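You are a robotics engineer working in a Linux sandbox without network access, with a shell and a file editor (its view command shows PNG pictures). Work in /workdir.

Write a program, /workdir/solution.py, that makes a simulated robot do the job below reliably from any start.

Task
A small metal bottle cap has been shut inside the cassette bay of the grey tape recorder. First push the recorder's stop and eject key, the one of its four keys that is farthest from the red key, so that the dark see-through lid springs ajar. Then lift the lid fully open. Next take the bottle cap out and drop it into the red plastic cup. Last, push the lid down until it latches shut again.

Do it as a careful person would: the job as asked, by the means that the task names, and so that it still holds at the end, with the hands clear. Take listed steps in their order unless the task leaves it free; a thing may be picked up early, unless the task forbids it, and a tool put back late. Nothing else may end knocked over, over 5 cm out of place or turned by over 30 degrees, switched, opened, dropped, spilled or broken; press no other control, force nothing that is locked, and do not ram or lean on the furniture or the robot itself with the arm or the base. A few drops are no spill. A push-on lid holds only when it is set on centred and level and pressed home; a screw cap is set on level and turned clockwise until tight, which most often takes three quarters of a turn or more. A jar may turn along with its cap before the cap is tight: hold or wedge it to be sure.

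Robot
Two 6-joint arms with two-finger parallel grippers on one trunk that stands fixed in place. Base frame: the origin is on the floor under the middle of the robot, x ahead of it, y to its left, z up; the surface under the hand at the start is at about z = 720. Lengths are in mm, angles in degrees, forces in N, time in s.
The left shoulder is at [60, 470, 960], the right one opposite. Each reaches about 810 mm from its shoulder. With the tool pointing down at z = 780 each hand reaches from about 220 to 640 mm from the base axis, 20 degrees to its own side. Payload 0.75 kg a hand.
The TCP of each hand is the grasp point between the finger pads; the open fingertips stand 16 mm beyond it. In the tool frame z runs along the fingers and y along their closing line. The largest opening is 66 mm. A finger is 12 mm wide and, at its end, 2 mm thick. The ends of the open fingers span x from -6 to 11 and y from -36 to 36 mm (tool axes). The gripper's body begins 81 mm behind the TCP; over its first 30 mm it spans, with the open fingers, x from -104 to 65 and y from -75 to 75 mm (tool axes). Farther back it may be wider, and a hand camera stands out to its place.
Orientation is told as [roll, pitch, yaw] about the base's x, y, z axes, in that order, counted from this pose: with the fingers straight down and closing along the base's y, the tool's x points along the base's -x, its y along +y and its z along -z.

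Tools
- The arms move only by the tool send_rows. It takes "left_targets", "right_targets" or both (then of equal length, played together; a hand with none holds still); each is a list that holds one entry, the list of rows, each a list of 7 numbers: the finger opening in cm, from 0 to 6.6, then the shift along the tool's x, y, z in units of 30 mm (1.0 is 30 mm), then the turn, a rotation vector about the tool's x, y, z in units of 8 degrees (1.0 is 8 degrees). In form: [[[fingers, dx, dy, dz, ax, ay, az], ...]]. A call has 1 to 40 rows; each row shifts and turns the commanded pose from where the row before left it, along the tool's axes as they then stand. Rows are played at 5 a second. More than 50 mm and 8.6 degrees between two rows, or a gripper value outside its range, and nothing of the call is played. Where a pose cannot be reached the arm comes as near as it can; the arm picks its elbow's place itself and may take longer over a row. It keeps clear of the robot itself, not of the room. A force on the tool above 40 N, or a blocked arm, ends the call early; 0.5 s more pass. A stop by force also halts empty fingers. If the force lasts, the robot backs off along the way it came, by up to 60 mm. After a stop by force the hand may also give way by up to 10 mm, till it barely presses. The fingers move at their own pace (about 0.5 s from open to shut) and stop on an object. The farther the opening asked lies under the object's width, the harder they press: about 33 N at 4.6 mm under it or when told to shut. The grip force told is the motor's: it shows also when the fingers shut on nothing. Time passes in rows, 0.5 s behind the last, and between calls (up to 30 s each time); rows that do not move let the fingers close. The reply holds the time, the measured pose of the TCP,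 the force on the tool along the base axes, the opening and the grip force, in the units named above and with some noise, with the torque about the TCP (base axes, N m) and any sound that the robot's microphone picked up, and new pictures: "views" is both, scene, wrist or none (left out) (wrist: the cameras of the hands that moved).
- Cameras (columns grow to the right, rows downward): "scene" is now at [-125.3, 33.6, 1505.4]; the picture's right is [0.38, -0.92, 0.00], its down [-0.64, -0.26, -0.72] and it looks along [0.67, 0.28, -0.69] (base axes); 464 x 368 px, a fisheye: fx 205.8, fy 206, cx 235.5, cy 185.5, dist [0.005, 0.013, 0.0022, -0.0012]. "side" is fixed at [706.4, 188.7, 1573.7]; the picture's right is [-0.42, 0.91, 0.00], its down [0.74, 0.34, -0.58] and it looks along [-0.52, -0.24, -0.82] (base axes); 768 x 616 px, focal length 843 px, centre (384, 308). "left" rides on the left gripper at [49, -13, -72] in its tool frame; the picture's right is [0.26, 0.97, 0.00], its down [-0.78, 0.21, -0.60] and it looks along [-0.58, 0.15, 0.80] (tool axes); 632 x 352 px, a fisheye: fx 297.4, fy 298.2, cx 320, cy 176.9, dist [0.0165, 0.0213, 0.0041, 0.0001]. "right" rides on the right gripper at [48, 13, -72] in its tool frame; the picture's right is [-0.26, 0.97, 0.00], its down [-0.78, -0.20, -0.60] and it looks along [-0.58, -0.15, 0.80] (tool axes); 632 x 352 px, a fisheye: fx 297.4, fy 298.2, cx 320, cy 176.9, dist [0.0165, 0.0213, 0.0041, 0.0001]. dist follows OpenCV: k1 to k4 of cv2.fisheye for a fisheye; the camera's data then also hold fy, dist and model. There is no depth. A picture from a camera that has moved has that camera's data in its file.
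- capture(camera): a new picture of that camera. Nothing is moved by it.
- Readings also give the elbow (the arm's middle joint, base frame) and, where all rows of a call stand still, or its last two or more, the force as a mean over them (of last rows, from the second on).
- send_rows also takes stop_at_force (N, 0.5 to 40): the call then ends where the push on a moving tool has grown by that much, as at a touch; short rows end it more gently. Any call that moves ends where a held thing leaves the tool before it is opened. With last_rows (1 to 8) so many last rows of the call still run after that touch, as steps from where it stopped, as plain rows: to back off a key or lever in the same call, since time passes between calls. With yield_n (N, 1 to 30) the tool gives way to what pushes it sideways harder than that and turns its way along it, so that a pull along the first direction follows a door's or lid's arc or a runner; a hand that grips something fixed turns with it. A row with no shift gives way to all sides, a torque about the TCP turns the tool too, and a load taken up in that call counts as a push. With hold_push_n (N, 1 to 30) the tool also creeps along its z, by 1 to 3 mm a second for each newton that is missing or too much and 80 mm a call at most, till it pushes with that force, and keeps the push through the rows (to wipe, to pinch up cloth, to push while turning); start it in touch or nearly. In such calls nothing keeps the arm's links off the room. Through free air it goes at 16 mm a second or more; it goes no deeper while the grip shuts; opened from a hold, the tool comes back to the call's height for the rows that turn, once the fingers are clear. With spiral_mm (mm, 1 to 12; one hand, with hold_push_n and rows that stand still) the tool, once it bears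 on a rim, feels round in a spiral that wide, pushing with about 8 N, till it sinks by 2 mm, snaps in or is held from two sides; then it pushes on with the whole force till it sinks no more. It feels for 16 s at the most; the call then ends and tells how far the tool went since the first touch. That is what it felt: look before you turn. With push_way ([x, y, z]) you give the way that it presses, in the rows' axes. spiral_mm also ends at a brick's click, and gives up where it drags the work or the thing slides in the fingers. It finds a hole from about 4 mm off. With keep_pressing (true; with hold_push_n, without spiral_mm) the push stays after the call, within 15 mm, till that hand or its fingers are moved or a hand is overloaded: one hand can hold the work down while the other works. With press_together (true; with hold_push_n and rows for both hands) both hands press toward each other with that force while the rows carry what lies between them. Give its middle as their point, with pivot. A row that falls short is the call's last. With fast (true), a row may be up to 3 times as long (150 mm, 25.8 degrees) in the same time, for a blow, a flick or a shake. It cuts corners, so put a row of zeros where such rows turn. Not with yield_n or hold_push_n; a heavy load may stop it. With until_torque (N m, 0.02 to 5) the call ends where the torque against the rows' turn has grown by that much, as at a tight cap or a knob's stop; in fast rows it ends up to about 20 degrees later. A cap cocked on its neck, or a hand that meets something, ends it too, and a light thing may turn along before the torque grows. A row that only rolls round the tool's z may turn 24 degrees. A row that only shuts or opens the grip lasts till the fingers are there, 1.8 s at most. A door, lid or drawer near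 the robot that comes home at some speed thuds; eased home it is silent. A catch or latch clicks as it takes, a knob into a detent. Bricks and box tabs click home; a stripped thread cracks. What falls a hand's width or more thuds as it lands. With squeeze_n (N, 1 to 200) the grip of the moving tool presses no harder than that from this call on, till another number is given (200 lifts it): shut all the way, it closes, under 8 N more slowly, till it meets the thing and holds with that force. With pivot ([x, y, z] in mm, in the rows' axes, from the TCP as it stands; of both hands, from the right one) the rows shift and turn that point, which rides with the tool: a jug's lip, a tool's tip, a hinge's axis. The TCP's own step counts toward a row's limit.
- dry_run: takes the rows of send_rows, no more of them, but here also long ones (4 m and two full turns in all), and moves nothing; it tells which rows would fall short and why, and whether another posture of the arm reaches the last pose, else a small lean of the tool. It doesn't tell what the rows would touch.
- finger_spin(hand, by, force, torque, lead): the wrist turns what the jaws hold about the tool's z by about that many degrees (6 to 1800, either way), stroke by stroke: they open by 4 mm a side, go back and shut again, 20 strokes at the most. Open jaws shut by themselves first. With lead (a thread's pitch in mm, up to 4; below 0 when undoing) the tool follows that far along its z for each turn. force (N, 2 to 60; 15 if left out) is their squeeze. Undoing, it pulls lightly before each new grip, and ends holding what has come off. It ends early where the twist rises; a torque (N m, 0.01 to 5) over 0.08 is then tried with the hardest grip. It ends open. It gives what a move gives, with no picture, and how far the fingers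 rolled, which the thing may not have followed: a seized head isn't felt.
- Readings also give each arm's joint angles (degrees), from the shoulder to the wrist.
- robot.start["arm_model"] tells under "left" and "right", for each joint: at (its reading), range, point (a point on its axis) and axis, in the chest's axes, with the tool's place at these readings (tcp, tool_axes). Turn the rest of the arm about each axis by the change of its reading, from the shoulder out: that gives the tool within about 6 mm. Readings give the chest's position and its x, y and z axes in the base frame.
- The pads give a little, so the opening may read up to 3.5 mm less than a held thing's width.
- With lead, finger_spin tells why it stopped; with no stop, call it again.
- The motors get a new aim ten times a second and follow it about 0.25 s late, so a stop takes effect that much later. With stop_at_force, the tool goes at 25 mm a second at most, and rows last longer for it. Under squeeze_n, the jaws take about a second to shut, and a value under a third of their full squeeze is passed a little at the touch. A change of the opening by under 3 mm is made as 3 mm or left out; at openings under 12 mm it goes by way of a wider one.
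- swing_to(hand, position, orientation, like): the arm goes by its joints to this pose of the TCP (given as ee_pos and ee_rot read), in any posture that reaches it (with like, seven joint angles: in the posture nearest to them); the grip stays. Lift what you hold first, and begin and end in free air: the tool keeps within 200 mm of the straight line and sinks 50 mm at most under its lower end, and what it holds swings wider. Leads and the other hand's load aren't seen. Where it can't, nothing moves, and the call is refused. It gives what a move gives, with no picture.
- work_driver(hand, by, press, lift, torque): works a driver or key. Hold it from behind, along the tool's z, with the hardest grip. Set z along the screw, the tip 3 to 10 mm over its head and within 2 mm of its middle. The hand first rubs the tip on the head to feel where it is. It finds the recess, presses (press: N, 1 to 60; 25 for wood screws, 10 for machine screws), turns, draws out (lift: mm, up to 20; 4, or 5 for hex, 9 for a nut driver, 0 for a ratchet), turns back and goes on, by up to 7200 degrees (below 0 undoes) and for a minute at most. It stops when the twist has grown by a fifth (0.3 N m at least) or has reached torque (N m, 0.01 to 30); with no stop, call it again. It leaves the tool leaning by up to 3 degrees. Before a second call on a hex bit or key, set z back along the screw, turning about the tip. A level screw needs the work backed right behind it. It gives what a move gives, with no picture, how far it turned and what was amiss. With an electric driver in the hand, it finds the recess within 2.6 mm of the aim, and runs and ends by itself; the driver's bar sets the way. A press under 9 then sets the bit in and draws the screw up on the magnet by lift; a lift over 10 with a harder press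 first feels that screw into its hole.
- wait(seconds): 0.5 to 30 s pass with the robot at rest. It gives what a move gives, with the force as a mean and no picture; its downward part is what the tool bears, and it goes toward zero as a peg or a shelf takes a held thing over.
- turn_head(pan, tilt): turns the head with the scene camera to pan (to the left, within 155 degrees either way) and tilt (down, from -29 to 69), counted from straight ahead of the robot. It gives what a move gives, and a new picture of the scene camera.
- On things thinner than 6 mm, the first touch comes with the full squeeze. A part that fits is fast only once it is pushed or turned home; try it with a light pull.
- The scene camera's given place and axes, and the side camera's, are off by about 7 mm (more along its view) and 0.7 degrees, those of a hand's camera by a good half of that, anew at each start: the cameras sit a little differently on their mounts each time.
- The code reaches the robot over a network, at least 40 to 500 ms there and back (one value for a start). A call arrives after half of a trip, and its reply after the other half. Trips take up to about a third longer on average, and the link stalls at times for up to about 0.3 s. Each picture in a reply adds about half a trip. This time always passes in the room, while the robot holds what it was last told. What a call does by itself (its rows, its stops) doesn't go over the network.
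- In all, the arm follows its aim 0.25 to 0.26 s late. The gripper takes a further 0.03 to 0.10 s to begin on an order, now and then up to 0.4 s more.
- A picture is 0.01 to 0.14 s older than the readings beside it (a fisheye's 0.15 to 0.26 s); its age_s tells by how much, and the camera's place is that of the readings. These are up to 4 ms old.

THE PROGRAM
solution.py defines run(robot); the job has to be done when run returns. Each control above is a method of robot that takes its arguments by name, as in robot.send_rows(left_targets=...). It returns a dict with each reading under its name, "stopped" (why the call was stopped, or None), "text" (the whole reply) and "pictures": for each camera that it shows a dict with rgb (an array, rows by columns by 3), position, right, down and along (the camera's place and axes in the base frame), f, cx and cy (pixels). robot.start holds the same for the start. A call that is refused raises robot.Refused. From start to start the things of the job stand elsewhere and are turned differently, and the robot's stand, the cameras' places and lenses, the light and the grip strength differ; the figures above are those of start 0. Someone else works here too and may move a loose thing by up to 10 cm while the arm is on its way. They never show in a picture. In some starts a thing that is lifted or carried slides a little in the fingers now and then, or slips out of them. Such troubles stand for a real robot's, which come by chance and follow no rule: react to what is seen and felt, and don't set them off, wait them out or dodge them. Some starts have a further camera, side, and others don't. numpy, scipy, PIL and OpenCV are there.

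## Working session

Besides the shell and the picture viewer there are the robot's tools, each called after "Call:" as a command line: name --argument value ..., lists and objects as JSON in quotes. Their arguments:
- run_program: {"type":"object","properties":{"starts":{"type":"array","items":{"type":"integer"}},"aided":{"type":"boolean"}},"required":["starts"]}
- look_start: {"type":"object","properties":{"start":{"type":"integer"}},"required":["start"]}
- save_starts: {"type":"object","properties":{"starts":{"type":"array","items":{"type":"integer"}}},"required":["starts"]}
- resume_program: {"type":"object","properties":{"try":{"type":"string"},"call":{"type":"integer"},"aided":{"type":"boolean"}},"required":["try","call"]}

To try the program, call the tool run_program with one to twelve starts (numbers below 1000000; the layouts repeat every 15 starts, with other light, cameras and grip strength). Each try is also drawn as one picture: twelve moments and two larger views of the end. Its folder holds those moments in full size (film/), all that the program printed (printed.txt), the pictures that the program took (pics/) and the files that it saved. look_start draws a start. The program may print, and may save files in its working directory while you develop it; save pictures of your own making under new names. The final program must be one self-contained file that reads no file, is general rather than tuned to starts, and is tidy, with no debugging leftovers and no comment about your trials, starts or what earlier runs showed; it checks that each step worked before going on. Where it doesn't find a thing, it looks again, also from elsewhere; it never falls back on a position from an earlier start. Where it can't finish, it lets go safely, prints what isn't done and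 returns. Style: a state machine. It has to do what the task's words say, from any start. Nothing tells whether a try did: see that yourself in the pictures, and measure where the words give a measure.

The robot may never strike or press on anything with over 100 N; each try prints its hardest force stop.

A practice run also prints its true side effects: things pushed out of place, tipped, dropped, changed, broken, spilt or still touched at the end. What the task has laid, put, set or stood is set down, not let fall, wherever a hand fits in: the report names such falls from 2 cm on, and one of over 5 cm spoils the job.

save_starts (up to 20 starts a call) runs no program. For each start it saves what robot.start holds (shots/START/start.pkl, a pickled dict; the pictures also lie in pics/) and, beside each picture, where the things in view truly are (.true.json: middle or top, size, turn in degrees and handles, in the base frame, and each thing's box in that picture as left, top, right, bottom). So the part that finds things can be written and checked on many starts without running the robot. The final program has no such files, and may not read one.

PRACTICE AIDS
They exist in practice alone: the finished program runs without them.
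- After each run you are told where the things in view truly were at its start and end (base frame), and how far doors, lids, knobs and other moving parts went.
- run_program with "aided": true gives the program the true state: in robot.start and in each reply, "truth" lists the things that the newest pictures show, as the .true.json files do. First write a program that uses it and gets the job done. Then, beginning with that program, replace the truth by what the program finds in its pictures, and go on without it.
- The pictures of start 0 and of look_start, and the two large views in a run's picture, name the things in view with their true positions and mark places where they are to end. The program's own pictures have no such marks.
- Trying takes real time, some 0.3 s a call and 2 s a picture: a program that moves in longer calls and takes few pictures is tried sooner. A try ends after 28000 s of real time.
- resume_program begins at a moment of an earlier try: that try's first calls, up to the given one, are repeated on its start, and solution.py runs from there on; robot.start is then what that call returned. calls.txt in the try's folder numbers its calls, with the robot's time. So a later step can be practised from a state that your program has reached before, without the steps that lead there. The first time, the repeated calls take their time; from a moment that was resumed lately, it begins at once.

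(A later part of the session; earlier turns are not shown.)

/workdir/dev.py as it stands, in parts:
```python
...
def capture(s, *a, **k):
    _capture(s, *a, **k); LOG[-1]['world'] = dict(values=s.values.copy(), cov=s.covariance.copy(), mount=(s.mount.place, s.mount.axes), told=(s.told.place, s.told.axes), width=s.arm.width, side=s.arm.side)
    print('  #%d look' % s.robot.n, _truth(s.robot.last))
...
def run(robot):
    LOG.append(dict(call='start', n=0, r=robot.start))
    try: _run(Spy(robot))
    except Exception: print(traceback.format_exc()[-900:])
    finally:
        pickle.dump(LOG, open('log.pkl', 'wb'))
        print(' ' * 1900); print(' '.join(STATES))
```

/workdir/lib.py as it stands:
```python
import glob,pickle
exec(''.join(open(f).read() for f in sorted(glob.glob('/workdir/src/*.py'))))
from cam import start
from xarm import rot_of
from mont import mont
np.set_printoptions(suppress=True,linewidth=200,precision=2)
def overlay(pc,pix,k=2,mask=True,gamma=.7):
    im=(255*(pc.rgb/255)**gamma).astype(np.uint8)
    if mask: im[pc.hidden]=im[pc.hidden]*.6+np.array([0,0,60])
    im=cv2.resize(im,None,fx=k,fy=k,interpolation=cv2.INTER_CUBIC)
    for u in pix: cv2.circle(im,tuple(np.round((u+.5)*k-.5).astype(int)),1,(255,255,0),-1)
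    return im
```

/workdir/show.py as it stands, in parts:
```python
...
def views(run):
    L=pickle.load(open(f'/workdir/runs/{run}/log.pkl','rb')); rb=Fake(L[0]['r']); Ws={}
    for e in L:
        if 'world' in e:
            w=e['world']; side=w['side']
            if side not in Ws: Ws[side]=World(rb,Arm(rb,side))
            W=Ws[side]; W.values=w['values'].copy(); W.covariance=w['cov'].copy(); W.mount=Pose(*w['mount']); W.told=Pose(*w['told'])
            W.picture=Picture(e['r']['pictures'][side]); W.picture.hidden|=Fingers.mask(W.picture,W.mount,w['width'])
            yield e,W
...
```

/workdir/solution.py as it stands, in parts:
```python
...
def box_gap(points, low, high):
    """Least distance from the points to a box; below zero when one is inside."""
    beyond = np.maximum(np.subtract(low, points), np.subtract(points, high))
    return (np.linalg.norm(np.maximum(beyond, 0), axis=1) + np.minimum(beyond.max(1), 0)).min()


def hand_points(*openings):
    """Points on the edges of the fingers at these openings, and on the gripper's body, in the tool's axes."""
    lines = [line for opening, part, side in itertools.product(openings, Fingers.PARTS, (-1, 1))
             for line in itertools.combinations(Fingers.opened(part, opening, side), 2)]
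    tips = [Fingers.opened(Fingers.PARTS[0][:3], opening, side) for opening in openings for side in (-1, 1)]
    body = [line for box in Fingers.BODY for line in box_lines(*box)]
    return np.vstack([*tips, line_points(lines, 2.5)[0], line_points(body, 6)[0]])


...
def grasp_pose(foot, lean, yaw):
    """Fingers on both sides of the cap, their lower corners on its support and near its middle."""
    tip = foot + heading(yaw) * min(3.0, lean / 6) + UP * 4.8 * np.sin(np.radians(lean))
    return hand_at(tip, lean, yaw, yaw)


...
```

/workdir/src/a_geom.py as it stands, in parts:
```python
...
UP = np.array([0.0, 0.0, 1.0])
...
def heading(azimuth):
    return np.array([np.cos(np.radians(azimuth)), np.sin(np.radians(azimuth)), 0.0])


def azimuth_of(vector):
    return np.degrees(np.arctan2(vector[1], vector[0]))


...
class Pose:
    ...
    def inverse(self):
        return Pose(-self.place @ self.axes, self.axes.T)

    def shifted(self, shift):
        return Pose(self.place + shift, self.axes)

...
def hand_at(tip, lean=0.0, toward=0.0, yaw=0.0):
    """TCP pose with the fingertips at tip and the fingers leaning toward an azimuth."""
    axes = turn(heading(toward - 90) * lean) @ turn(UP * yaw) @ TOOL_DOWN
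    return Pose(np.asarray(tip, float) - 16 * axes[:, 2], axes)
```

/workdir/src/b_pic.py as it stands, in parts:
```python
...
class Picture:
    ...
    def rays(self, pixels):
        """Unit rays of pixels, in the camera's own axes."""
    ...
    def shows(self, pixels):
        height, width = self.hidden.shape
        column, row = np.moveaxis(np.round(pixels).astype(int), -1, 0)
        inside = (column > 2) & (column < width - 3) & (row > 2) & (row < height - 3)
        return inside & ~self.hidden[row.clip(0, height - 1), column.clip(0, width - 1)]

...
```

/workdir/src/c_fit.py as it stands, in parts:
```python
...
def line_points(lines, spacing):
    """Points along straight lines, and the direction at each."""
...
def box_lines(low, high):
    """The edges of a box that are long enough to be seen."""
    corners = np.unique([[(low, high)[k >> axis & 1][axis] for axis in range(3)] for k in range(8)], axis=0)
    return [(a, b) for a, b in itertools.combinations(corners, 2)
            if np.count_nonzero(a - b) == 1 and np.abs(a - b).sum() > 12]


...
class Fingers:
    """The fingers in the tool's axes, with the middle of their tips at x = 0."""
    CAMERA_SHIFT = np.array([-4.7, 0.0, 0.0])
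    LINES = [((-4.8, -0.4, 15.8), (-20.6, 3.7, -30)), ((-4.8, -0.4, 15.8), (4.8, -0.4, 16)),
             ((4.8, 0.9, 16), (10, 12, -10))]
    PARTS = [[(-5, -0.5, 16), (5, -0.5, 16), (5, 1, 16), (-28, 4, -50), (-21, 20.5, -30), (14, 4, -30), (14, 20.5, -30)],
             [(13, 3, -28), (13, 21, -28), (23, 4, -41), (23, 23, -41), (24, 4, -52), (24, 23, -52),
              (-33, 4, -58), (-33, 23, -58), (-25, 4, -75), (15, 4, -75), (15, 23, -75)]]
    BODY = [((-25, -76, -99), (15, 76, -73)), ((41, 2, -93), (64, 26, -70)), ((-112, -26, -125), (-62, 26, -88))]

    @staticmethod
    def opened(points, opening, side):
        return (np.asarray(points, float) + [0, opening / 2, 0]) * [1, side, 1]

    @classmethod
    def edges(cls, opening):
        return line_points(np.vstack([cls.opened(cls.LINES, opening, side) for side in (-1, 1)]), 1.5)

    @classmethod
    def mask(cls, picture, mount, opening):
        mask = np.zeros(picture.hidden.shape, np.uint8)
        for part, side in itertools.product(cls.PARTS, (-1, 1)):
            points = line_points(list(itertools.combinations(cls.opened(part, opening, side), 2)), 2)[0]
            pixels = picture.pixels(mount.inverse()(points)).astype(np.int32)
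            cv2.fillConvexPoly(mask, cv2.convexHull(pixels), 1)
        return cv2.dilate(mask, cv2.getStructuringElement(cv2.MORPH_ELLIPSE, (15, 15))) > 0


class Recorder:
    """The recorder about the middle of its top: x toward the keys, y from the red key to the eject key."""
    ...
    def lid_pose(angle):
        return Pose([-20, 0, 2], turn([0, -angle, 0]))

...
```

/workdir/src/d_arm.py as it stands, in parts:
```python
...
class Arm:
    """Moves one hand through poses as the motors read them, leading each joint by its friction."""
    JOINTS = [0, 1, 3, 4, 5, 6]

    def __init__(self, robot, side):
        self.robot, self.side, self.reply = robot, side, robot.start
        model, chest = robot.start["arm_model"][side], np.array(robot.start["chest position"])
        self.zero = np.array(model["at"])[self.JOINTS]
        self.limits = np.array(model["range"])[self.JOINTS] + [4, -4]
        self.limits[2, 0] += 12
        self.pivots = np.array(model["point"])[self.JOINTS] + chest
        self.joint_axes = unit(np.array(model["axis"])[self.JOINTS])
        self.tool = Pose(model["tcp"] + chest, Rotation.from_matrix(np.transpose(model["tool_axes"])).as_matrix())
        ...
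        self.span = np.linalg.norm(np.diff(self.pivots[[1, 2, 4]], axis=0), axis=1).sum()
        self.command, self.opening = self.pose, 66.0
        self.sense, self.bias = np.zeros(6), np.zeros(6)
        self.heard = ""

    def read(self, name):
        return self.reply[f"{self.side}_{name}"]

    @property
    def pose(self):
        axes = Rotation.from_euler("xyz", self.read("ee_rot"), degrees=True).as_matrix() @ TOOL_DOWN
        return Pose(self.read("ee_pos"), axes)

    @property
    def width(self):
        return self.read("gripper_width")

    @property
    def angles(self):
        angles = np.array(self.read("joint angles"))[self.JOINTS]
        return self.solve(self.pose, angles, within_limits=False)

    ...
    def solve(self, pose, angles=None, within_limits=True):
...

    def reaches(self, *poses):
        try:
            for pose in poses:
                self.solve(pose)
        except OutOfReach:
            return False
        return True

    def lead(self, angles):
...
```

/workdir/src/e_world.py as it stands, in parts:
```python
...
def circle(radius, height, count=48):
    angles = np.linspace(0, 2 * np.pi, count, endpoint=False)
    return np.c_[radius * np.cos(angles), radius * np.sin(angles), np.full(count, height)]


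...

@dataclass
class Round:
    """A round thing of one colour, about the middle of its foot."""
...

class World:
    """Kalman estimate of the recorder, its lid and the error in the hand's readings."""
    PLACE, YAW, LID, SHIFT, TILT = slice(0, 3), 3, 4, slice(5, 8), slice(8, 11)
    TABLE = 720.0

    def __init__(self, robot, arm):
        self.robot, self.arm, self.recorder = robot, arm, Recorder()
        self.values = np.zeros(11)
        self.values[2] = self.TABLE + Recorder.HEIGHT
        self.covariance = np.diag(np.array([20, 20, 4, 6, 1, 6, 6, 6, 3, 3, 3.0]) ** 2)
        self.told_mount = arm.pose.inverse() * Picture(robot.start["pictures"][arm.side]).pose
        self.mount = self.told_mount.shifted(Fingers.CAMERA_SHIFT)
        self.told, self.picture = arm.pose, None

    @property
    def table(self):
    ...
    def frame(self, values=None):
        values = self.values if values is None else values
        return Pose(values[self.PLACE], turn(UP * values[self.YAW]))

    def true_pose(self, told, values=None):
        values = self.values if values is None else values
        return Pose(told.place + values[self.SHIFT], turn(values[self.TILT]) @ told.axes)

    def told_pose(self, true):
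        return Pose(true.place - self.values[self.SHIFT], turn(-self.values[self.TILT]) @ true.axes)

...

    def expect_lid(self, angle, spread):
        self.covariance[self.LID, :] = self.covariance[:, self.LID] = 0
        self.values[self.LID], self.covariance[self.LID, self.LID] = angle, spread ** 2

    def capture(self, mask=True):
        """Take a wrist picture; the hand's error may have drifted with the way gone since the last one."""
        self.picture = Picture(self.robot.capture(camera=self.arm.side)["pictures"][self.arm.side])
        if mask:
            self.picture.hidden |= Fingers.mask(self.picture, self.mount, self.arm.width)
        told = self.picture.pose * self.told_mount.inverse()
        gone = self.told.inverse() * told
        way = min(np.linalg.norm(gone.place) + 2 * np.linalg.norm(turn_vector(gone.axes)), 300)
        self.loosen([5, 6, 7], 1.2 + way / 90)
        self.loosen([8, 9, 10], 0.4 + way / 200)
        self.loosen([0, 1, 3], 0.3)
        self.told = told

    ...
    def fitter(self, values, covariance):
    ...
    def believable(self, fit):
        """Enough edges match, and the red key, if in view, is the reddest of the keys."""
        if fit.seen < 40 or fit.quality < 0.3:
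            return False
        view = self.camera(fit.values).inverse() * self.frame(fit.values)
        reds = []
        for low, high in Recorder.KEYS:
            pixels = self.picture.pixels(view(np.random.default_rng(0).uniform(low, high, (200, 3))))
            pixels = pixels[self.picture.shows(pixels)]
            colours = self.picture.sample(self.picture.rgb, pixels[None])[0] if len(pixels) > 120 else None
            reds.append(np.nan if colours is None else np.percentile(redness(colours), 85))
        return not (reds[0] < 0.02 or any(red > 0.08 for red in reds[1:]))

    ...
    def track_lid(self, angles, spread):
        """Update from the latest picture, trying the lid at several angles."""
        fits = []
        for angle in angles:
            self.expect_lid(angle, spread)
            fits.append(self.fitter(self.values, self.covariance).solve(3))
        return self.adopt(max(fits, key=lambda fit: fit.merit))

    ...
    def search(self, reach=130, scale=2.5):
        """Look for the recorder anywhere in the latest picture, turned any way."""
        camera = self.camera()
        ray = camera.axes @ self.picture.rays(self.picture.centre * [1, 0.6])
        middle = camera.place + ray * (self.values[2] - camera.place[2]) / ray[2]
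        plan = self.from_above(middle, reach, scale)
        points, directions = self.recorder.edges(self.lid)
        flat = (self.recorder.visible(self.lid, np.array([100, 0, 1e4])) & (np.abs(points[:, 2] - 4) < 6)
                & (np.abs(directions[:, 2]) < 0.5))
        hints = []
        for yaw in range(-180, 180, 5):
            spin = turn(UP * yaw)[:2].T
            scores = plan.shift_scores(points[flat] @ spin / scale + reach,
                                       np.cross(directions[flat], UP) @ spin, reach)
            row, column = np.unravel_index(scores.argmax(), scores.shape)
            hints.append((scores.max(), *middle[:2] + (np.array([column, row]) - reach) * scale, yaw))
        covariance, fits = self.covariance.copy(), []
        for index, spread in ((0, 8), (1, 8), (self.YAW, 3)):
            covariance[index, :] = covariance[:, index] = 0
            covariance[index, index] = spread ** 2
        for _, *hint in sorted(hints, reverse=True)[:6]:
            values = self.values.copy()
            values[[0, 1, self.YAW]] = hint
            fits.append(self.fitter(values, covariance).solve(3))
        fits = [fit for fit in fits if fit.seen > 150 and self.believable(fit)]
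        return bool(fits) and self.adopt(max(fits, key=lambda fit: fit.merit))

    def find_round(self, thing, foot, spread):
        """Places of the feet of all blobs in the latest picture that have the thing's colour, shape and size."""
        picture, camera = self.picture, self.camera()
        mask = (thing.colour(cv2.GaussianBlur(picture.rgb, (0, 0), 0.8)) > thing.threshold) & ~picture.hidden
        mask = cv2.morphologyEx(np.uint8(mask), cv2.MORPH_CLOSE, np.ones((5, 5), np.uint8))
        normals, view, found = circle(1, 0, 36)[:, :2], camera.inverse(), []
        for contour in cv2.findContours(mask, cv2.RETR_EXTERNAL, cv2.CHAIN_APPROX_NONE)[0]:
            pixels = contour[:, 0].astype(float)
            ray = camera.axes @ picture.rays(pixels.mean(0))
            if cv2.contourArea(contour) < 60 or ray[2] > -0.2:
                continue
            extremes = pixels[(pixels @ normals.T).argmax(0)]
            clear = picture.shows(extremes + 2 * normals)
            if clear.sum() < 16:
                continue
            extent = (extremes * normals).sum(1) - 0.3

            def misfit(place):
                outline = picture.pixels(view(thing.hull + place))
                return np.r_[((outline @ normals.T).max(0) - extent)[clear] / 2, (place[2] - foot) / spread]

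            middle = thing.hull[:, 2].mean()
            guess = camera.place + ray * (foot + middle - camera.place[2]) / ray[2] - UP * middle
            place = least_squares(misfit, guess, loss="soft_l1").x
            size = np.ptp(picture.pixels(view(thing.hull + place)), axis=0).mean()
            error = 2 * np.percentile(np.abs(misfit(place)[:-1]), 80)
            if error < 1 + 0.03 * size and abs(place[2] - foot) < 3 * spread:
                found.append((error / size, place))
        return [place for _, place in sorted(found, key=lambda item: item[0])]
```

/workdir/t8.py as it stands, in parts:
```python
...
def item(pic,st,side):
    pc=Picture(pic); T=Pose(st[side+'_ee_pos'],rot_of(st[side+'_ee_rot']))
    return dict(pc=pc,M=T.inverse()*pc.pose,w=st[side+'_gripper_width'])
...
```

View /workdir/v/a.png

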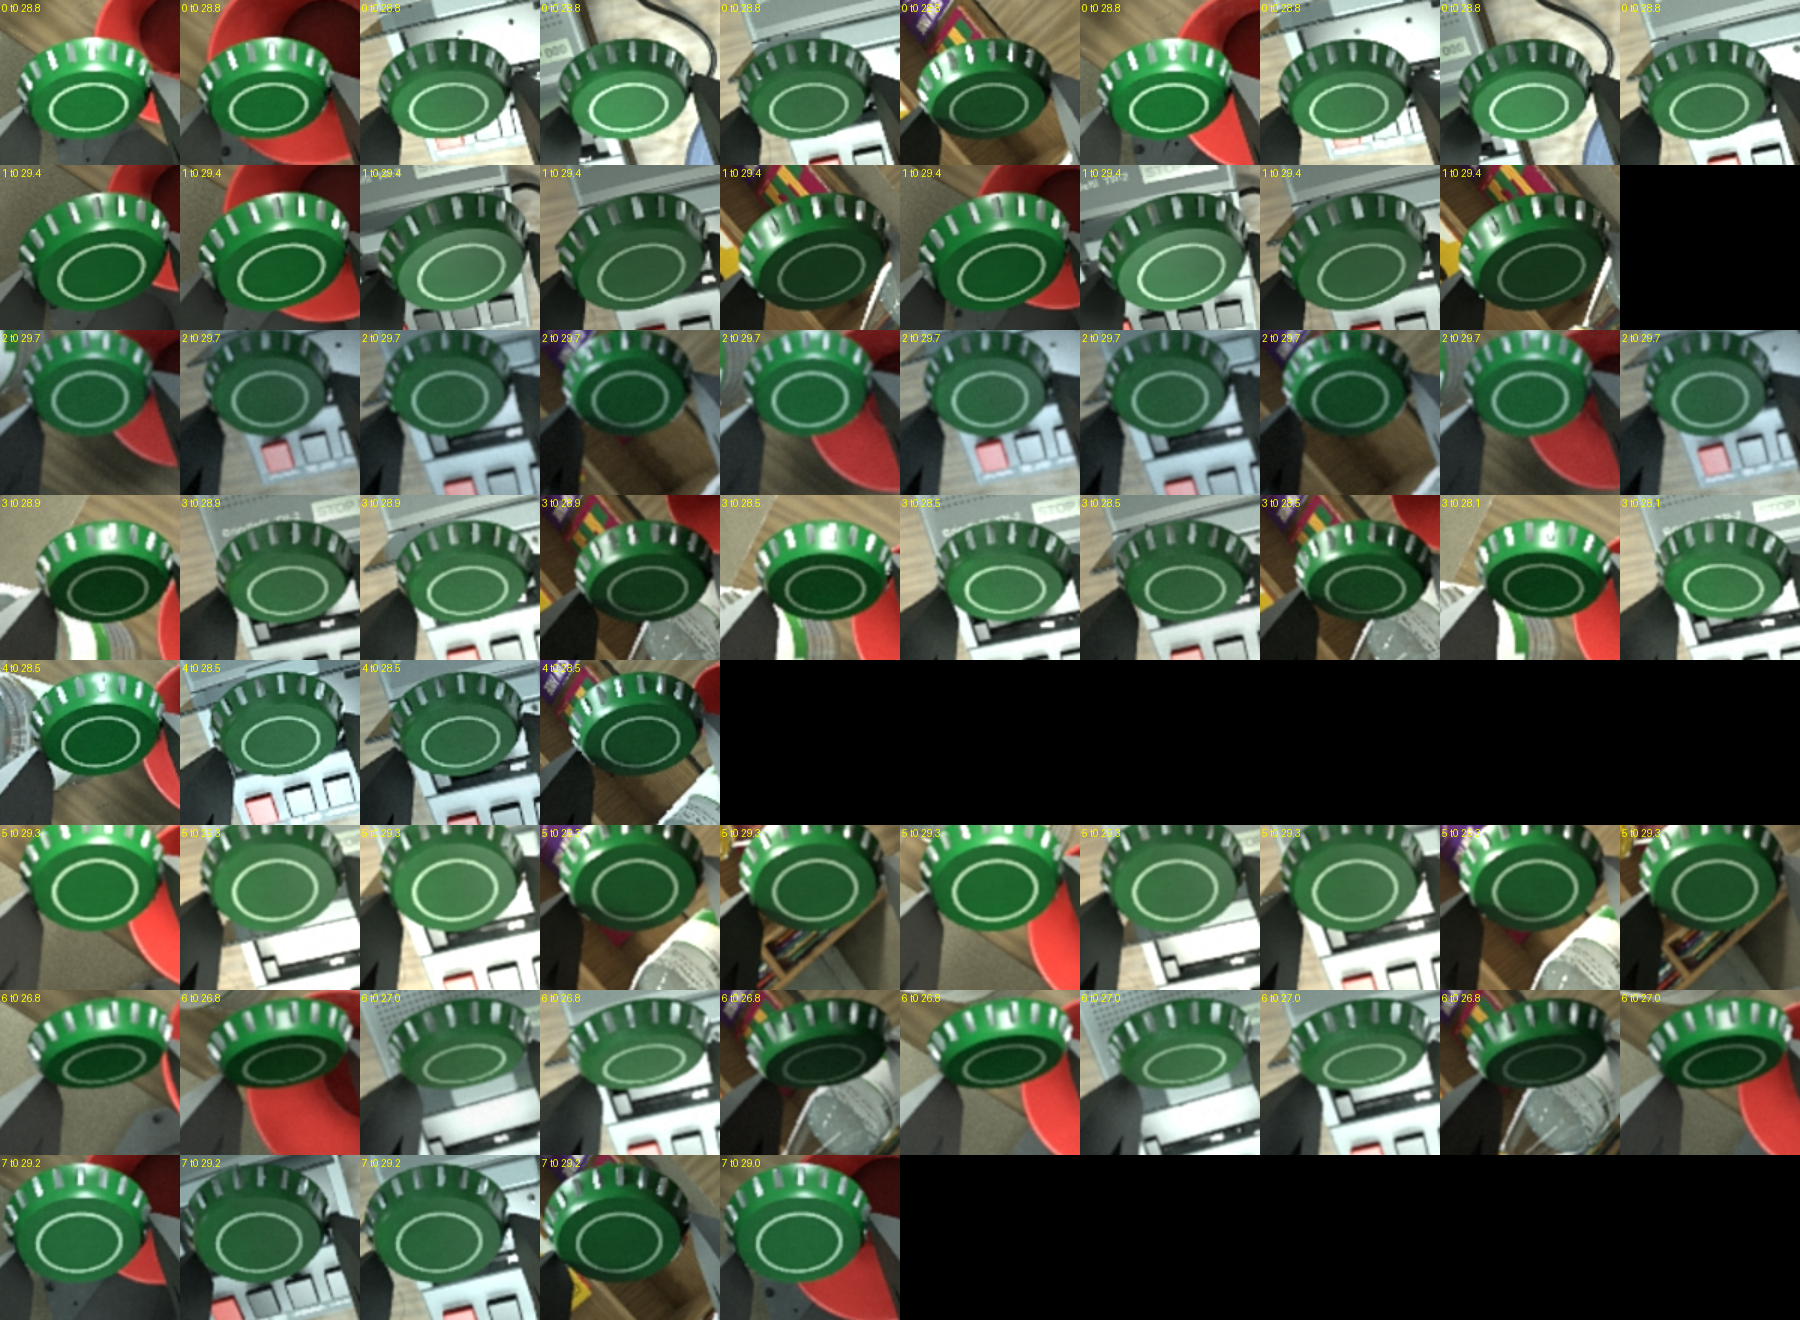

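```bash
cd /workdir && python3 - <<'E'
p='src/e_world.py'; s=open(p).read()
a=s.index("@dataclass\nclass Round"); b=s.index("class World:")
s=s[:a]+'''def yellowness(rgb):
    red, green, blue = np.moveaxis(rgb.astype(np.float32), -1, 0)
    return (np.minimum(red, green) - blue) / (red + green + blue + 30)


def paleness(rgb):
    return rgb.min(-1) / 255


@dataclass
class Round:
    """A round thing of one colour, which lies above one of the thresholds."""
    foot_radius: float
    top_radius: float
    height: float
    colour: object
    thresholds: tuple

    @property
    def hull(self):
        return np.vstack([circle(self.foot_radius, 0), circle(self.top_radius, self.height)])


CUP = Round(27.5, 36.5, 100, redness, (0.16, 0.11, 0.24))
CAP = Round(15.5, 13.4, 6, greenness, (0.10, 0.06))
UPTURNED_CAP = Round(13.4, 15.5, 6, paleness, tuple(np.arange(0.2, 0.96, 0.06)))
BOTTLE_LID = Round(15.5, 15.5, 13, yellowness, (0.17, 0.12))
BOTTLE_RADIUS, BOTTLE_HEIGHT = 32.0, 216.0


'''+s[b:]
a=s.index("    def find_round(")
s=s[:a]+'''    def blobs(self, thing, near):
        """Outlines of the patches of the thing's colour; those at an expected place count as one."""
        picture = self.picture
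        colour = thing.colour(cv2.GaussianBlur(picture.rgb, (0, 0), 0.8))
        allowed = ~picture.hidden
        if near is not None:
            outline = picture.pixels(self.camera().inverse()(thing.hull * [1.6, 1.6, 1] + near))
            allowed &= cv2.fillConvexPoly(np.zeros(allowed.shape, np.uint8), cv2.convexHull(np.int32(outline)), 1) > 0
        for threshold in thing.thresholds:
            mask = cv2.morphologyEx(np.uint8((colour > threshold) & allowed), cv2.MORPH_CLOSE, np.ones((5, 5)))
            contours = cv2.findContours(mask, cv2.RETR_LIST, cv2.CHAIN_APPROX_NONE)[0]
            contours = [contour for contour in contours if cv2.contourArea(contour, oriented=True) < -60]
            yield from (contour[:, 0].astype(float) for contour in contours)
            if near is not None and len(contours) > 1:
                yield np.vstack(contours)[:, 0].astype(float)

    def find_round(self, thing, level, spread, near=None):
        """Feet of all blobs in the latest picture that have the thing's shape and size, the best first."""
        picture, camera, hull = self.picture, self.camera(), thing.hull
        normals, view, found = circle(1, 0, 36)[:, :2], camera.inverse(), []
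        free = cv2.erode(np.uint8(np.pad(~picture.hidden, 1)), np.ones((7, 7)))[1:-1, 1:-1] > 0
        for pixels in self.blobs(thing, near):
            extremes = pixels[(pixels @ normals.T).argmax(0)]
            clear = free[tuple(extremes[:, ::-1].astype(int).T)]
            ray = camera.axes @ picture.rays(extremes.mean(0))
            if clear.sum() < (22 if near is None else 10) or ray[2] > -0.2:
                continue
            guess = camera.place + ray * (level + thing.height / 2 - camera.place[2]) / ray[2] - UP * thing.height / 2
            size = np.ptp(picture.pixels(view(hull + guess)), axis=0).mean()
            if not 0.5 < np.ptp(pixels, axis=0).mean() / size < 1.4:
                continue
            extent = (extremes * normals).sum(1) - 0.3

            def misfit(place):
                outline = picture.pixels(view(hull + place))
                return np.r_[((outline @ normals.T).max(0) - extent)[clear] / 2, (place[2] - level) / spread]

            foot = least_squares(misfit, guess, loss="soft_l1").x
            error = 2 * np.percentile(np.abs(misfit(foot)[:-1]), 80) / (0.6 + 0.03 * size)
            outline = cv2.convexHull(np.float32(picture.pixels(view(hull + foot))))
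            filled = near is not None or cv2.contourArea(np.float32(pixels)) > 0.7 * cv2.contourArea(outline)
            if error < 1 and filled and abs(foot[2] - level) < 3 * spread:
                found.append((error + 10 / clear.sum(), foot))
        return [foot for _, foot in sorted(found, key=lambda item: item[0])]

    def support(self, place):
        """Height of what a small thing would lie on at this place."""
        local = self.frame().inverse()(place)[:2]
        for (low, high), depth in ((Recorder.BAY, -Recorder.BAY_FLOOR), (Recorder.CASE, 0)):
            if np.all((local > np.add(low[:2], -2)) & (local < np.add(high[:2], 2))):
                return self.values[2] - depth
        return self.table

    def find_caps(self):
        """Bottle caps that lie in the bay, on the recorder or on the table: (foot, which way up)."""
        levels = self.values[2] + np.array([Recorder.BAY_FLOOR, 0, -Recorder.HEIGHT])
        return [(foot, side) for side in (CAP, UPTURNED_CAP) for level in levels
                for foot in self.find_round(side, level, 4) if abs(self.support(foot) - level) < 1]

    def note_bottle(self):
        for foot in self.find_round(BOTTLE_LID, self.table + BOTTLE_HEIGHT - BOTTLE_LID.height, 6)[:1]:
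            self.bottle = np.r_[foot[:2], self.table]
'''
s=s.replace("""        self.told, self.picture = arm.pose, None
""","""        self.told, self.picture = arm.pose, None
        self.cup = self.bottle = None
""")
s=s.replace("""    def expect_lid(self, angle, spread):
        self.covariance[self.LID, :] = self.covariance[:, self.LID] = 0
        self.values[self.LID], self.covariance[self.LID, self.LID] = angle, spread ** 2
""","""    def expect(self, index, value, spread):
        \"\"\"Forget what was known of some values, and take this instead.\"\"\"
        self.covariance[index, :] = self.covariance[:, index] = 0
        self.values[index], self.covariance[index, index] = value, np.square(spread)
""")
s=s.replace("self.expect_lid(angle, spread)","self.expect(self.LID, angle, spread)")
s=s.replace("Fingers.mask(self.picture, self.mount, self.arm.width)","Fingers.mask(self.picture, self.mount, self.arm.width, self.arm.holding)")
s=s.replace("""        camera = self.camera()
        ray = camera.axes @ self.picture.rays(self.picture.centre""","""        self.expect([2, 5, 6, 7], [self.TABLE + Recorder.HEIGHT, 0, 0, 0], 6)
        camera = self.camera()
        ray = camera.axes @ self.picture.rays(self.picture.centre""")
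s=s.replace("""        covariance, fits = self.covariance.copy(), []
        for index, spread in ((0, 8), (1, 8), (self.YAW, 3)):
            covariance[index, :] = covariance[:, index] = 0
            covariance[index, index] = spread ** 2
        for _, *hint in sorted(hints, reverse=True)[:6]:
            values = self.values.copy()
            values[[0, 1, self.YAW]] = hint
            fits.append(self.fitter(values, covariance).solve(3))
""","""        fits = []
        for _, *hint in sorted(hints, reverse=True)[:6]:
            self.expect([0, 1, self.YAW], hint, [8, 8, 3])
            fits.append(self.fitter(self.values, self.covariance).solve(3))
""")
s=s.replace("fit.seen < 40","fit.seen < 30")
open(p,'w').write(s)

p='src/c_fit.py'; s=open(p).read()
s=s.replace("""    def mask(cls, picture, mount, opening):
        mask = np.zeros(picture.hidden.shape, np.uint8)
        for part, side in itertools.product(cls.PARTS, (-1, 1)):
            points = line_points(list(itertools.combinations(cls.opened(part, opening, side), 2)), 2)[0]
""","""    def mask(cls, picture, mount, opening, holding):
        \"\"\"The part of a picture that the fingers and what they hold cover.\"\"\"
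        mask = np.zeros(picture.hidden.shape, np.uint8)
        parts = [cls.opened(part, opening, side) for part in cls.PARTS for side in (-1, 1)]
        for part in parts + [cls.HELD] * holding:
            points = line_points(list(itertools.combinations(part, 2)), 2)[0]
""")
s=s.replace("""    BODY = [""","""    HELD = [(-16, -8, 10), (-16, 8, 10), (0, -17, 14), (0, 17, 14), (18, -9, 20), (18, 9, 20)]
    BODY = [""")
s=s.replace("((41, 2, -93), (64, 26, -70))","((41, -26, -93), (64, 26, -70))")
open(p,'w').write(s)

p='src/d_arm.py'; s=open(p).read()
s=s.replace("""    @property
    def angles(self):""","""    @property
    def holding(self):
        return self.opening == 0 and self.width > 15

    @property
    def angles(self):""")
s=s.replace("""    def reaches(self, *poses):
        try:
            for pose in poses:
                self.solve(pose)
        except OutOfReach:
            return False
        return True
""","""    def toward(self, place):
        return azimuth_of(place - self.shoulder)

    def elbow(self, *poses):
        \"\"\"The least bend of the elbow at these poses; zero if one is out of reach.\"\"\"
        if any(np.linalg.norm(pose([0, 0, -200]) - self.shoulder) > self.span for pose in poses):
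            return 0
        try:
            return min(self.solve(pose)[2] for pose in poses)
        except OutOfReach:
            return 0
""")
s=s.replace("""    JOINTS = [0, 1, 3, 4, 5, 6]
""","""    JOINTS = [0, 1, 3, 4, 5, 6]
    EASY_ELBOW = 52.0
""")
open(p,'w').write(s)
p='show.py'; s=open(p).read()
s=s.replace("W.mount,w['width'])","W.mount,w['width'],w.get('holding',15<w['width']<36))\n            W.cup=w.get('cup'); W.bottle=w.get('bottle')")
open(p,'w').write(s)
p='dev.py'; s=open(p).read()
s=s.replace("side=s.arm.side)","side=s.arm.side, holding=s.arm.holding, cup=s.cup, bottle=s.bottle)")
s=s.replace("print(' ' * 1900); ","print(' ' * 1700); ")
open(p,'w').write(s)
E
cat > src/f_plan.py <<'E'


# ---------------------------------------------------------------- room for the hand

def box_gap(points, low, high):
    """Least distance from the points to a box; below zero when one is inside."""
    beyond = np.maximum(np.subtract(low, points), np.subtract(points, high))
    return (np.linalg.norm(np.maximum(beyond, 0), axis=1) + np.minimum(beyond.max(1), 0)).min()


def cylinder_gap(points, foot, radius, height):
    flat = np.c_[np.linalg.norm((points - foot)[:, :2], axis=1), points[:, 2] - foot[2]]
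    return box_gap(flat, (-radius, -height), (radius, height))


def hand_points(*openings):
    """Points on the edges of the fingers at these openings, and on the gripper's body, in the tool's axes."""
    lines = [line for opening, part, side in itertools.product(openings, Fingers.PARTS, (-1, 1))
             for line in itertools.combinations(Fingers.opened(part, opening, side), 2)]
    tips = [Fingers.opened(Fingers.PARTS[0][:3], opening, side) for opening in openings for side in (-1, 1)]
    body = [line for box in Fingers.BODY for line in box_lines(*box)]
    points = np.vstack([*tips, line_points(lines, 2.5)[0], line_points(body, 6)[0]])
    cells = np.round(points / np.where(points[:, 2:] > -12, 1.5, 5))
    return points[np.unique(np.c_[cells, points[:, 2] > -12], axis=0, return_index=True)[1]]


def room_for(world, points, foot):
    """Least gap around points of the hand at work above a foot, weighed by how much room each thing deserves."""
    tall = ((world.cup, CUP.top_radius, CUP.height), (world.bottle, BOTTLE_RADIUS, BOTTLE_HEIGHT))
    gaps = [cylinder_gap(points, *thing) / 2 - 3 for thing in tall if thing[0] is not None]
    to_recorder = world.frame().inverse()
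    points, foot = to_recorder(points), to_recorder(foot)
    to_lid = Recorder.lid_pose(world.lid).inverse()
    behind = UP * (60 if to_lid(foot)[2] < 0 else -60)
    gaps += [box_gap(to_lid(points), np.minimum(low, low + behind), np.maximum(high, high + behind)) / 2 - 4
             for low, high in (Recorder.PLATE, Recorder.TAB)]
    near = points[(points[:, 2] > foot[2] + 3) & (points[:, 2] < 25)]
    if len(near):
        gaps += [box_gap(near, *box) - 5 for box in Recorder.KEYS]
        gaps += [box_gap(near, *box) - 1 for box in Recorder.SOLIDS]
    return min(gaps)


def best_reachable(world, plans, lift):
    """Of (merit, pose, plan) the best plan that the arm reaches, also when lifted; a stretched arm counts less."""
    best, choice = -np.inf, None
    for merit, pose, plan in sorted(plans, key=lambda item: -item[0]):
        if merit <= best:
            break
        pose = world.told_pose(pose)
        elbow = world.arm.elbow(pose, pose.shifted(UP * lift))
        merit -= 0.15 * max(Arm.EASY_ELBOW - elbow, 0)
        if elbow > 28 and merit > best:
            best, choice = merit, plan
    if choice is None:
        raise OutOfReach
    return best, choice


def grasp_pose(foot, lean, yaw):
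    """Fingers on both sides of the cap, their lower corners on its support and near its middle."""
    tip = foot + heading(yaw) * np.clip(lean / 6, -3, 3) + UP * 4.8 * abs(np.sin(np.radians(lean)))
    return hand_at(tip, lean, yaw, yaw)


def plan_grasp(world, foot, opening, failed):
    """The way to pinch the cap at its rim with the most room around the hand: merit, (lean, yaw)."""
    points, plans = hand_points(opening, 30), []
    for lean, yaw in itertools.product(range(-35, 41, 5), range(-180, 180, 5)):
        pose = grasp_pose(foot, lean, yaw)
        room = room_for(world, pose(points), foot)
        if room > -10:
            room = min(room, *(room_for(world, pose(points) + UP * lift, foot) for lift in (20, 45, 80)))
        doubt = sum(1.0 for plan in failed if abs(plan[0] - lean) + abs(plan[1] - yaw) < 12)
        plans.append((min(room, 6) - 0.04 * abs(lean - 15) - doubt, pose, (lean, yaw)))
    return best_reachable(world, plans, 80)


def plan_release(world, height):
    """The way to hold the fingertips over the cup with room around the hand: (lean, toward, yaw)."""
    tip = world.cup + UP * (CUP.height + height)
    toward, points, plans = world.arm.toward(tip), hand_points(44), []
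    points = points[points[:, 2] < -20]
    spin = azimuth_of(world.arm.pose.axes[:, 1]) - 90 - world.arm.toward(world.arm.pose.place)
    spin = (spin + 180) % 360 - 180
    for lean, turned in itertools.product(range(0, 71, 5), range(-160, 161, 20)):
        pose = hand_at(tip, lean, toward, toward + turned)
        room = min(room_for(world, pose(points), tip), pose(points)[:, 2].min() - world.table - 65)
        plans.append((min(room, 8) - 0.03 * abs(lean - 20) - 0.01 * abs(turned - spin), pose,
                      (lean, toward, toward + turned)))
    return best_reachable(world, plans, 70)[1]
E
cat > t20.py <<'E'
from show import *
import time,re
for s in range(8):
    first=True
    for e,W in views(f'013_start{s}'):
        tr={t['name']:np.array(t['centre']) for t in e['r']['truth']}
        if 'fit' in e: W.values=e['fit']['values']
        if e['n']>100: break
        tip=W.true_pose(W.told)([0,0,16])
        if 'plastic cup' in tr and 'tape recorder' in tr:
            c=W.frame()(tr['plastic cup']-tr['tape recorder']-[0,0,76])
            if np.linalg.norm((tip-c)[:2])<50:
                f=W.find_round(CUP,W.table,6,near=c); print(s,e['n'],'near',tip-c,[x-c for x in f[:1]])
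            elif tip[2]>950:
                f=W.find_round(CUP,W.table,12); W.note_bottle(); print(s,e['n'],'far',[x-c for x in f[:1]],W.bottle)
E
python3 t20.py 2>&1 | sed 's/array//g' | head -120
```

```text
0 4 far [] None
0 6 far [] None
0 8 far [] None
0 10 far [] None
0 12 near [ 13.81  -7.39 266.86] [([-4.02,  1.26,  6.09])]
0 56 near [ -5.47   1.74 204.91] [([ 4.27, -6.24, -0.63])]
0 58 near [  4.95  -7.23 156.26] [([ 3.93, -6.09, -0.69])]
0 62 far [] None
0 64 far [] None
0 66 far [] None
0 68 far [] None
0 71 near [-14.    16.5  170.44] [([-7.8 , -2.21,  2.92])]
0 75 far [] None
0 77 far [] None
0 79 far [] None
0 81 far [] None
0 83 near [  0.06  -1.   268.66] [([-8.13,  0.97,  4.91])]
0 86 near [ -9.54   1.95 204.29] [([-8.05, -2.89,  1.14])]
0 90 far [] None
0 92 far [] None
0 94 far [] None
0 96 far [] None
0 99 near [-10.46  13.31 182.11] [([-8.57, -2.4 , -0.02])]
1 4 far [] None
1 6 far [] None
1 8 far [] None
1 10 far [] None
1 12 near [ -2.22  46.   271.95] [([-12.86, -10.16,  -2.58])]
1 56 near [-10.8   -7.57 202.76] [([ -2.31, -17.99,  -2.28])]
1 58 near [ -1.36 -17.97 159.57] [([ -0.98, -16.82,  -5.83])]
1 62 far [] None
1 64 far [] None
1 66 far [] [371.29 135.15 719.66]
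1 69 near [  0.06  -4.67 198.75] [([-3.54, -7.63, -1.07])]
1 73 far [] None
1 75 far [] None
1 77 far [([ 0.34, -6.26, -2.56])] None
1 83 far [] None
1 85 far [] None
1 90 far [([  4.56, -16.76,  -6.55])] None
1 92 far [] None
1 94 near [  0.97  25.88 259.65] [([  1.2 , -19.92,  -2.18])]
1 96 far [([  3.67, -20.78,  -6.75])] None
1 98 far [] [385.85 118.59 719.66]
2 4 far [] None
2 6 far [] None
2 8 far [] None
2 10 far [] None
2 12 near [-29.27   3.91 269.46] []
2 14 far [] [306.62 221.14 719.48]
2 16 far [([  9.16,  14.06, -20.4 ])] None
2 60 near [ -0.94   5.89 188.14] [([ 6.58, -3.12, -0.53])]
2 64 far [] None
2 66 far [] None
2 68 far [] None
2 71 near [ -0.03   8.1  180.42] [([-1.5 , -2.92, -6.8 ])]
2 75 far [] None
2 77 far [] None
2 79 far [] None
2 82 near [ -0.13   5.6  188.12] [([-3.75, -3.27, -2.24])]
2 86 far [] None
2 88 far [] None
2 90 far [] None
2 93 near [ -0.49  11.24 177.15] [([-4.75, -3.59, -7.6 ])]
2 97 far [] None
2 99 far [] None
3 4 far [([ 502.88, -129.79,   -6.12])] None
3 6 far [([ 2.44,  9.01, -8.41])] None
3 8 far [] None
3 10 far [([-16.29,  12.88,  -9.43])] [379.05 199.57 719.25]
3 54 near [ -5.41   9.48 197.08] []
3 58 far [([-1.  ,  3.16, -3.69])] None
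3 60 far [] None
3 62 far [([-8.  , 11.48, -8.4 ])] None
3 65 near [ -8.97   9.03 197.21] [([-7.84,  0.23, -0.18])]
3 69 far [([-1.52,  2.16, -3.87])] None
3 71 far [] None
3 73 far [([-5.88, 12.2 , -8.51])] None
3 76 near [ -8.87   7.73 198.46] [([-5.17,  0.87, -1.36])]
3 80 far [([  1.2 ,   8.47, -11.5 ])] None
3 82 far [] None
3 84 far [([-6.17, 12.07, -8.57])] None
3 87 near [ -7.62   8.05 198.72] [([-4.7 ,  0.22,  0.14])]
3 91 far [([-1.43, -0.55,  0.19])] None
3 93 far [] None
3 95 far [([-7.67,  6.83, -2.65])] None
4 4 far [] None
4 6 far [] None
4 8 far [] None
4 10 far [] None
4 55 far [] None
4 57 far [] None
4 75 near [ -9.81  18.09 192.41] [([ 7.7 ,  5.25, -0.38])]
4 79 far [] None
4 81 far [] None
4 83 far [] None
4 89 far [] None
4 91 far [] None
4 98 far [] None
4 100 far [] None
5 4 far [] None
5 6 far [] None
5 8 far [] None
5 10 far [] None
5 19 far [] None
5 21 far [] None
5 65 near [ -8.72  20.01 195.2 ] [([ 3.  , 10.93, -5.48])]
5 69 far [] None
5 71 far [] None
5 73 far [] None
5 75 near [-35.4  -31.46 269.68] [([-6.42, 18.23,  0.79])]
5 78 near [ -5.77  24.79 190.88] []
5 82 far [] None
5 84 far [] None
5 86 far [] None
5 88 near [-34.09 -29.3  271.39] [([-2.21, 20.16, -0.02])]
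5 91 near [ -0.82  21.52 199.52] []
5 95 far [] None
5 97 far [] None
5 99 far [] None
```

```bash
cd /workdir && cat > t21.py <<'E'
from show import *
for e,W in views('013_start3'):
    if e['n']==6: break
A=W.arm; P=W.picture
lay=[(440,-130,311,112),(490,-180,321,56),(440,-130,363,100),(490,-130,435,133),(440,-130,377,128),(490,-130,348,132),(490,-130,347,119),(440,-180,299,54),(440,-130,331,91),(440,-130,358,113),(440,-130,370,97),(440,-180,397,71),(490,-180,421,73),(440,-80,392,119),(490,-180,352,54)]
res=[]
for x in (280,320,360,400):
  for y in (-120,-80,-40,0):
    for z in (1000,1060,1120):
      for lean in (25,35,45):
       for dy in (-165,-140,165,140):
        t=A.toward(np.array([x,y,0])); pose=hand_at([x,y,z],lean,t,t+dy)
        if A.elbow(pose)<50: continue
        v=(pose*W.mount).inverse(); c=[];b=[];r=[]
        for rx,ry,cx,cy in lay:
            c.append(P.shows(P.pixels(v(CUP.hull*1.2+[cx,cy,720]))).mean())
            b.append(P.shows(P.pixels(v(BOTTLE_LID.hull*1.3+[rx-120,ry+350,923]))).mean())
            r.append(P.shows(P.pixels(v(W.recorder.points+[rx,ry,772]))).mean())
        res.append((np.mean(c)+np.mean(b)+.5*np.mean(r),x,y,z,lean,dy,min(c),min(b),min(r)))
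for r in sorted(res,reverse=True)[:14]: print(np.array(r))
E
python3 t21.py
```

```text
[   2.41  360.   -120.   1120.     35.    165.      0.89    1.      0.77]
[   2.39  400.    -80.   1120.     25.    165.      0.88    1.      0.78]
[   2.38  400.   -120.   1120.     25.    165.      0.83    1.      0.62]
[   2.38  360.    -80.   1120.     35.    165.      0.95    1.      0.64]
[   2.37  320.   -120.   1120.     45.    165.      1.      1.      0.62]
[   2.36  360.   -120.   1060.     35.    165.      0.84    1.      0.63]
[   2.35  360.    -80.   1060.     35.    165.      0.84    1.      0.67]
[   2.35  320.   -120.   1060.     45.    165.      0.85    0.86    0.68]
[   2.34  400.    -40.   1060.     25.    165.      0.85    1.      0.67]
[   2.33  400.    -80.   1060.     25.    165.      0.84    1.      0.61]
[   2.33  360.   -120.   1000.     45.    165.      0.72    1.      0.71]
[   2.33  360.   -120.   1060.     45.    165.      0.8     1.      0.64]
[   2.33  360.    -40.   1120.     35.    165.      1.      1.      0.51]
[   2.32  360.    -40.   1060.     35.    165.      0.85    1.      0.55]
```

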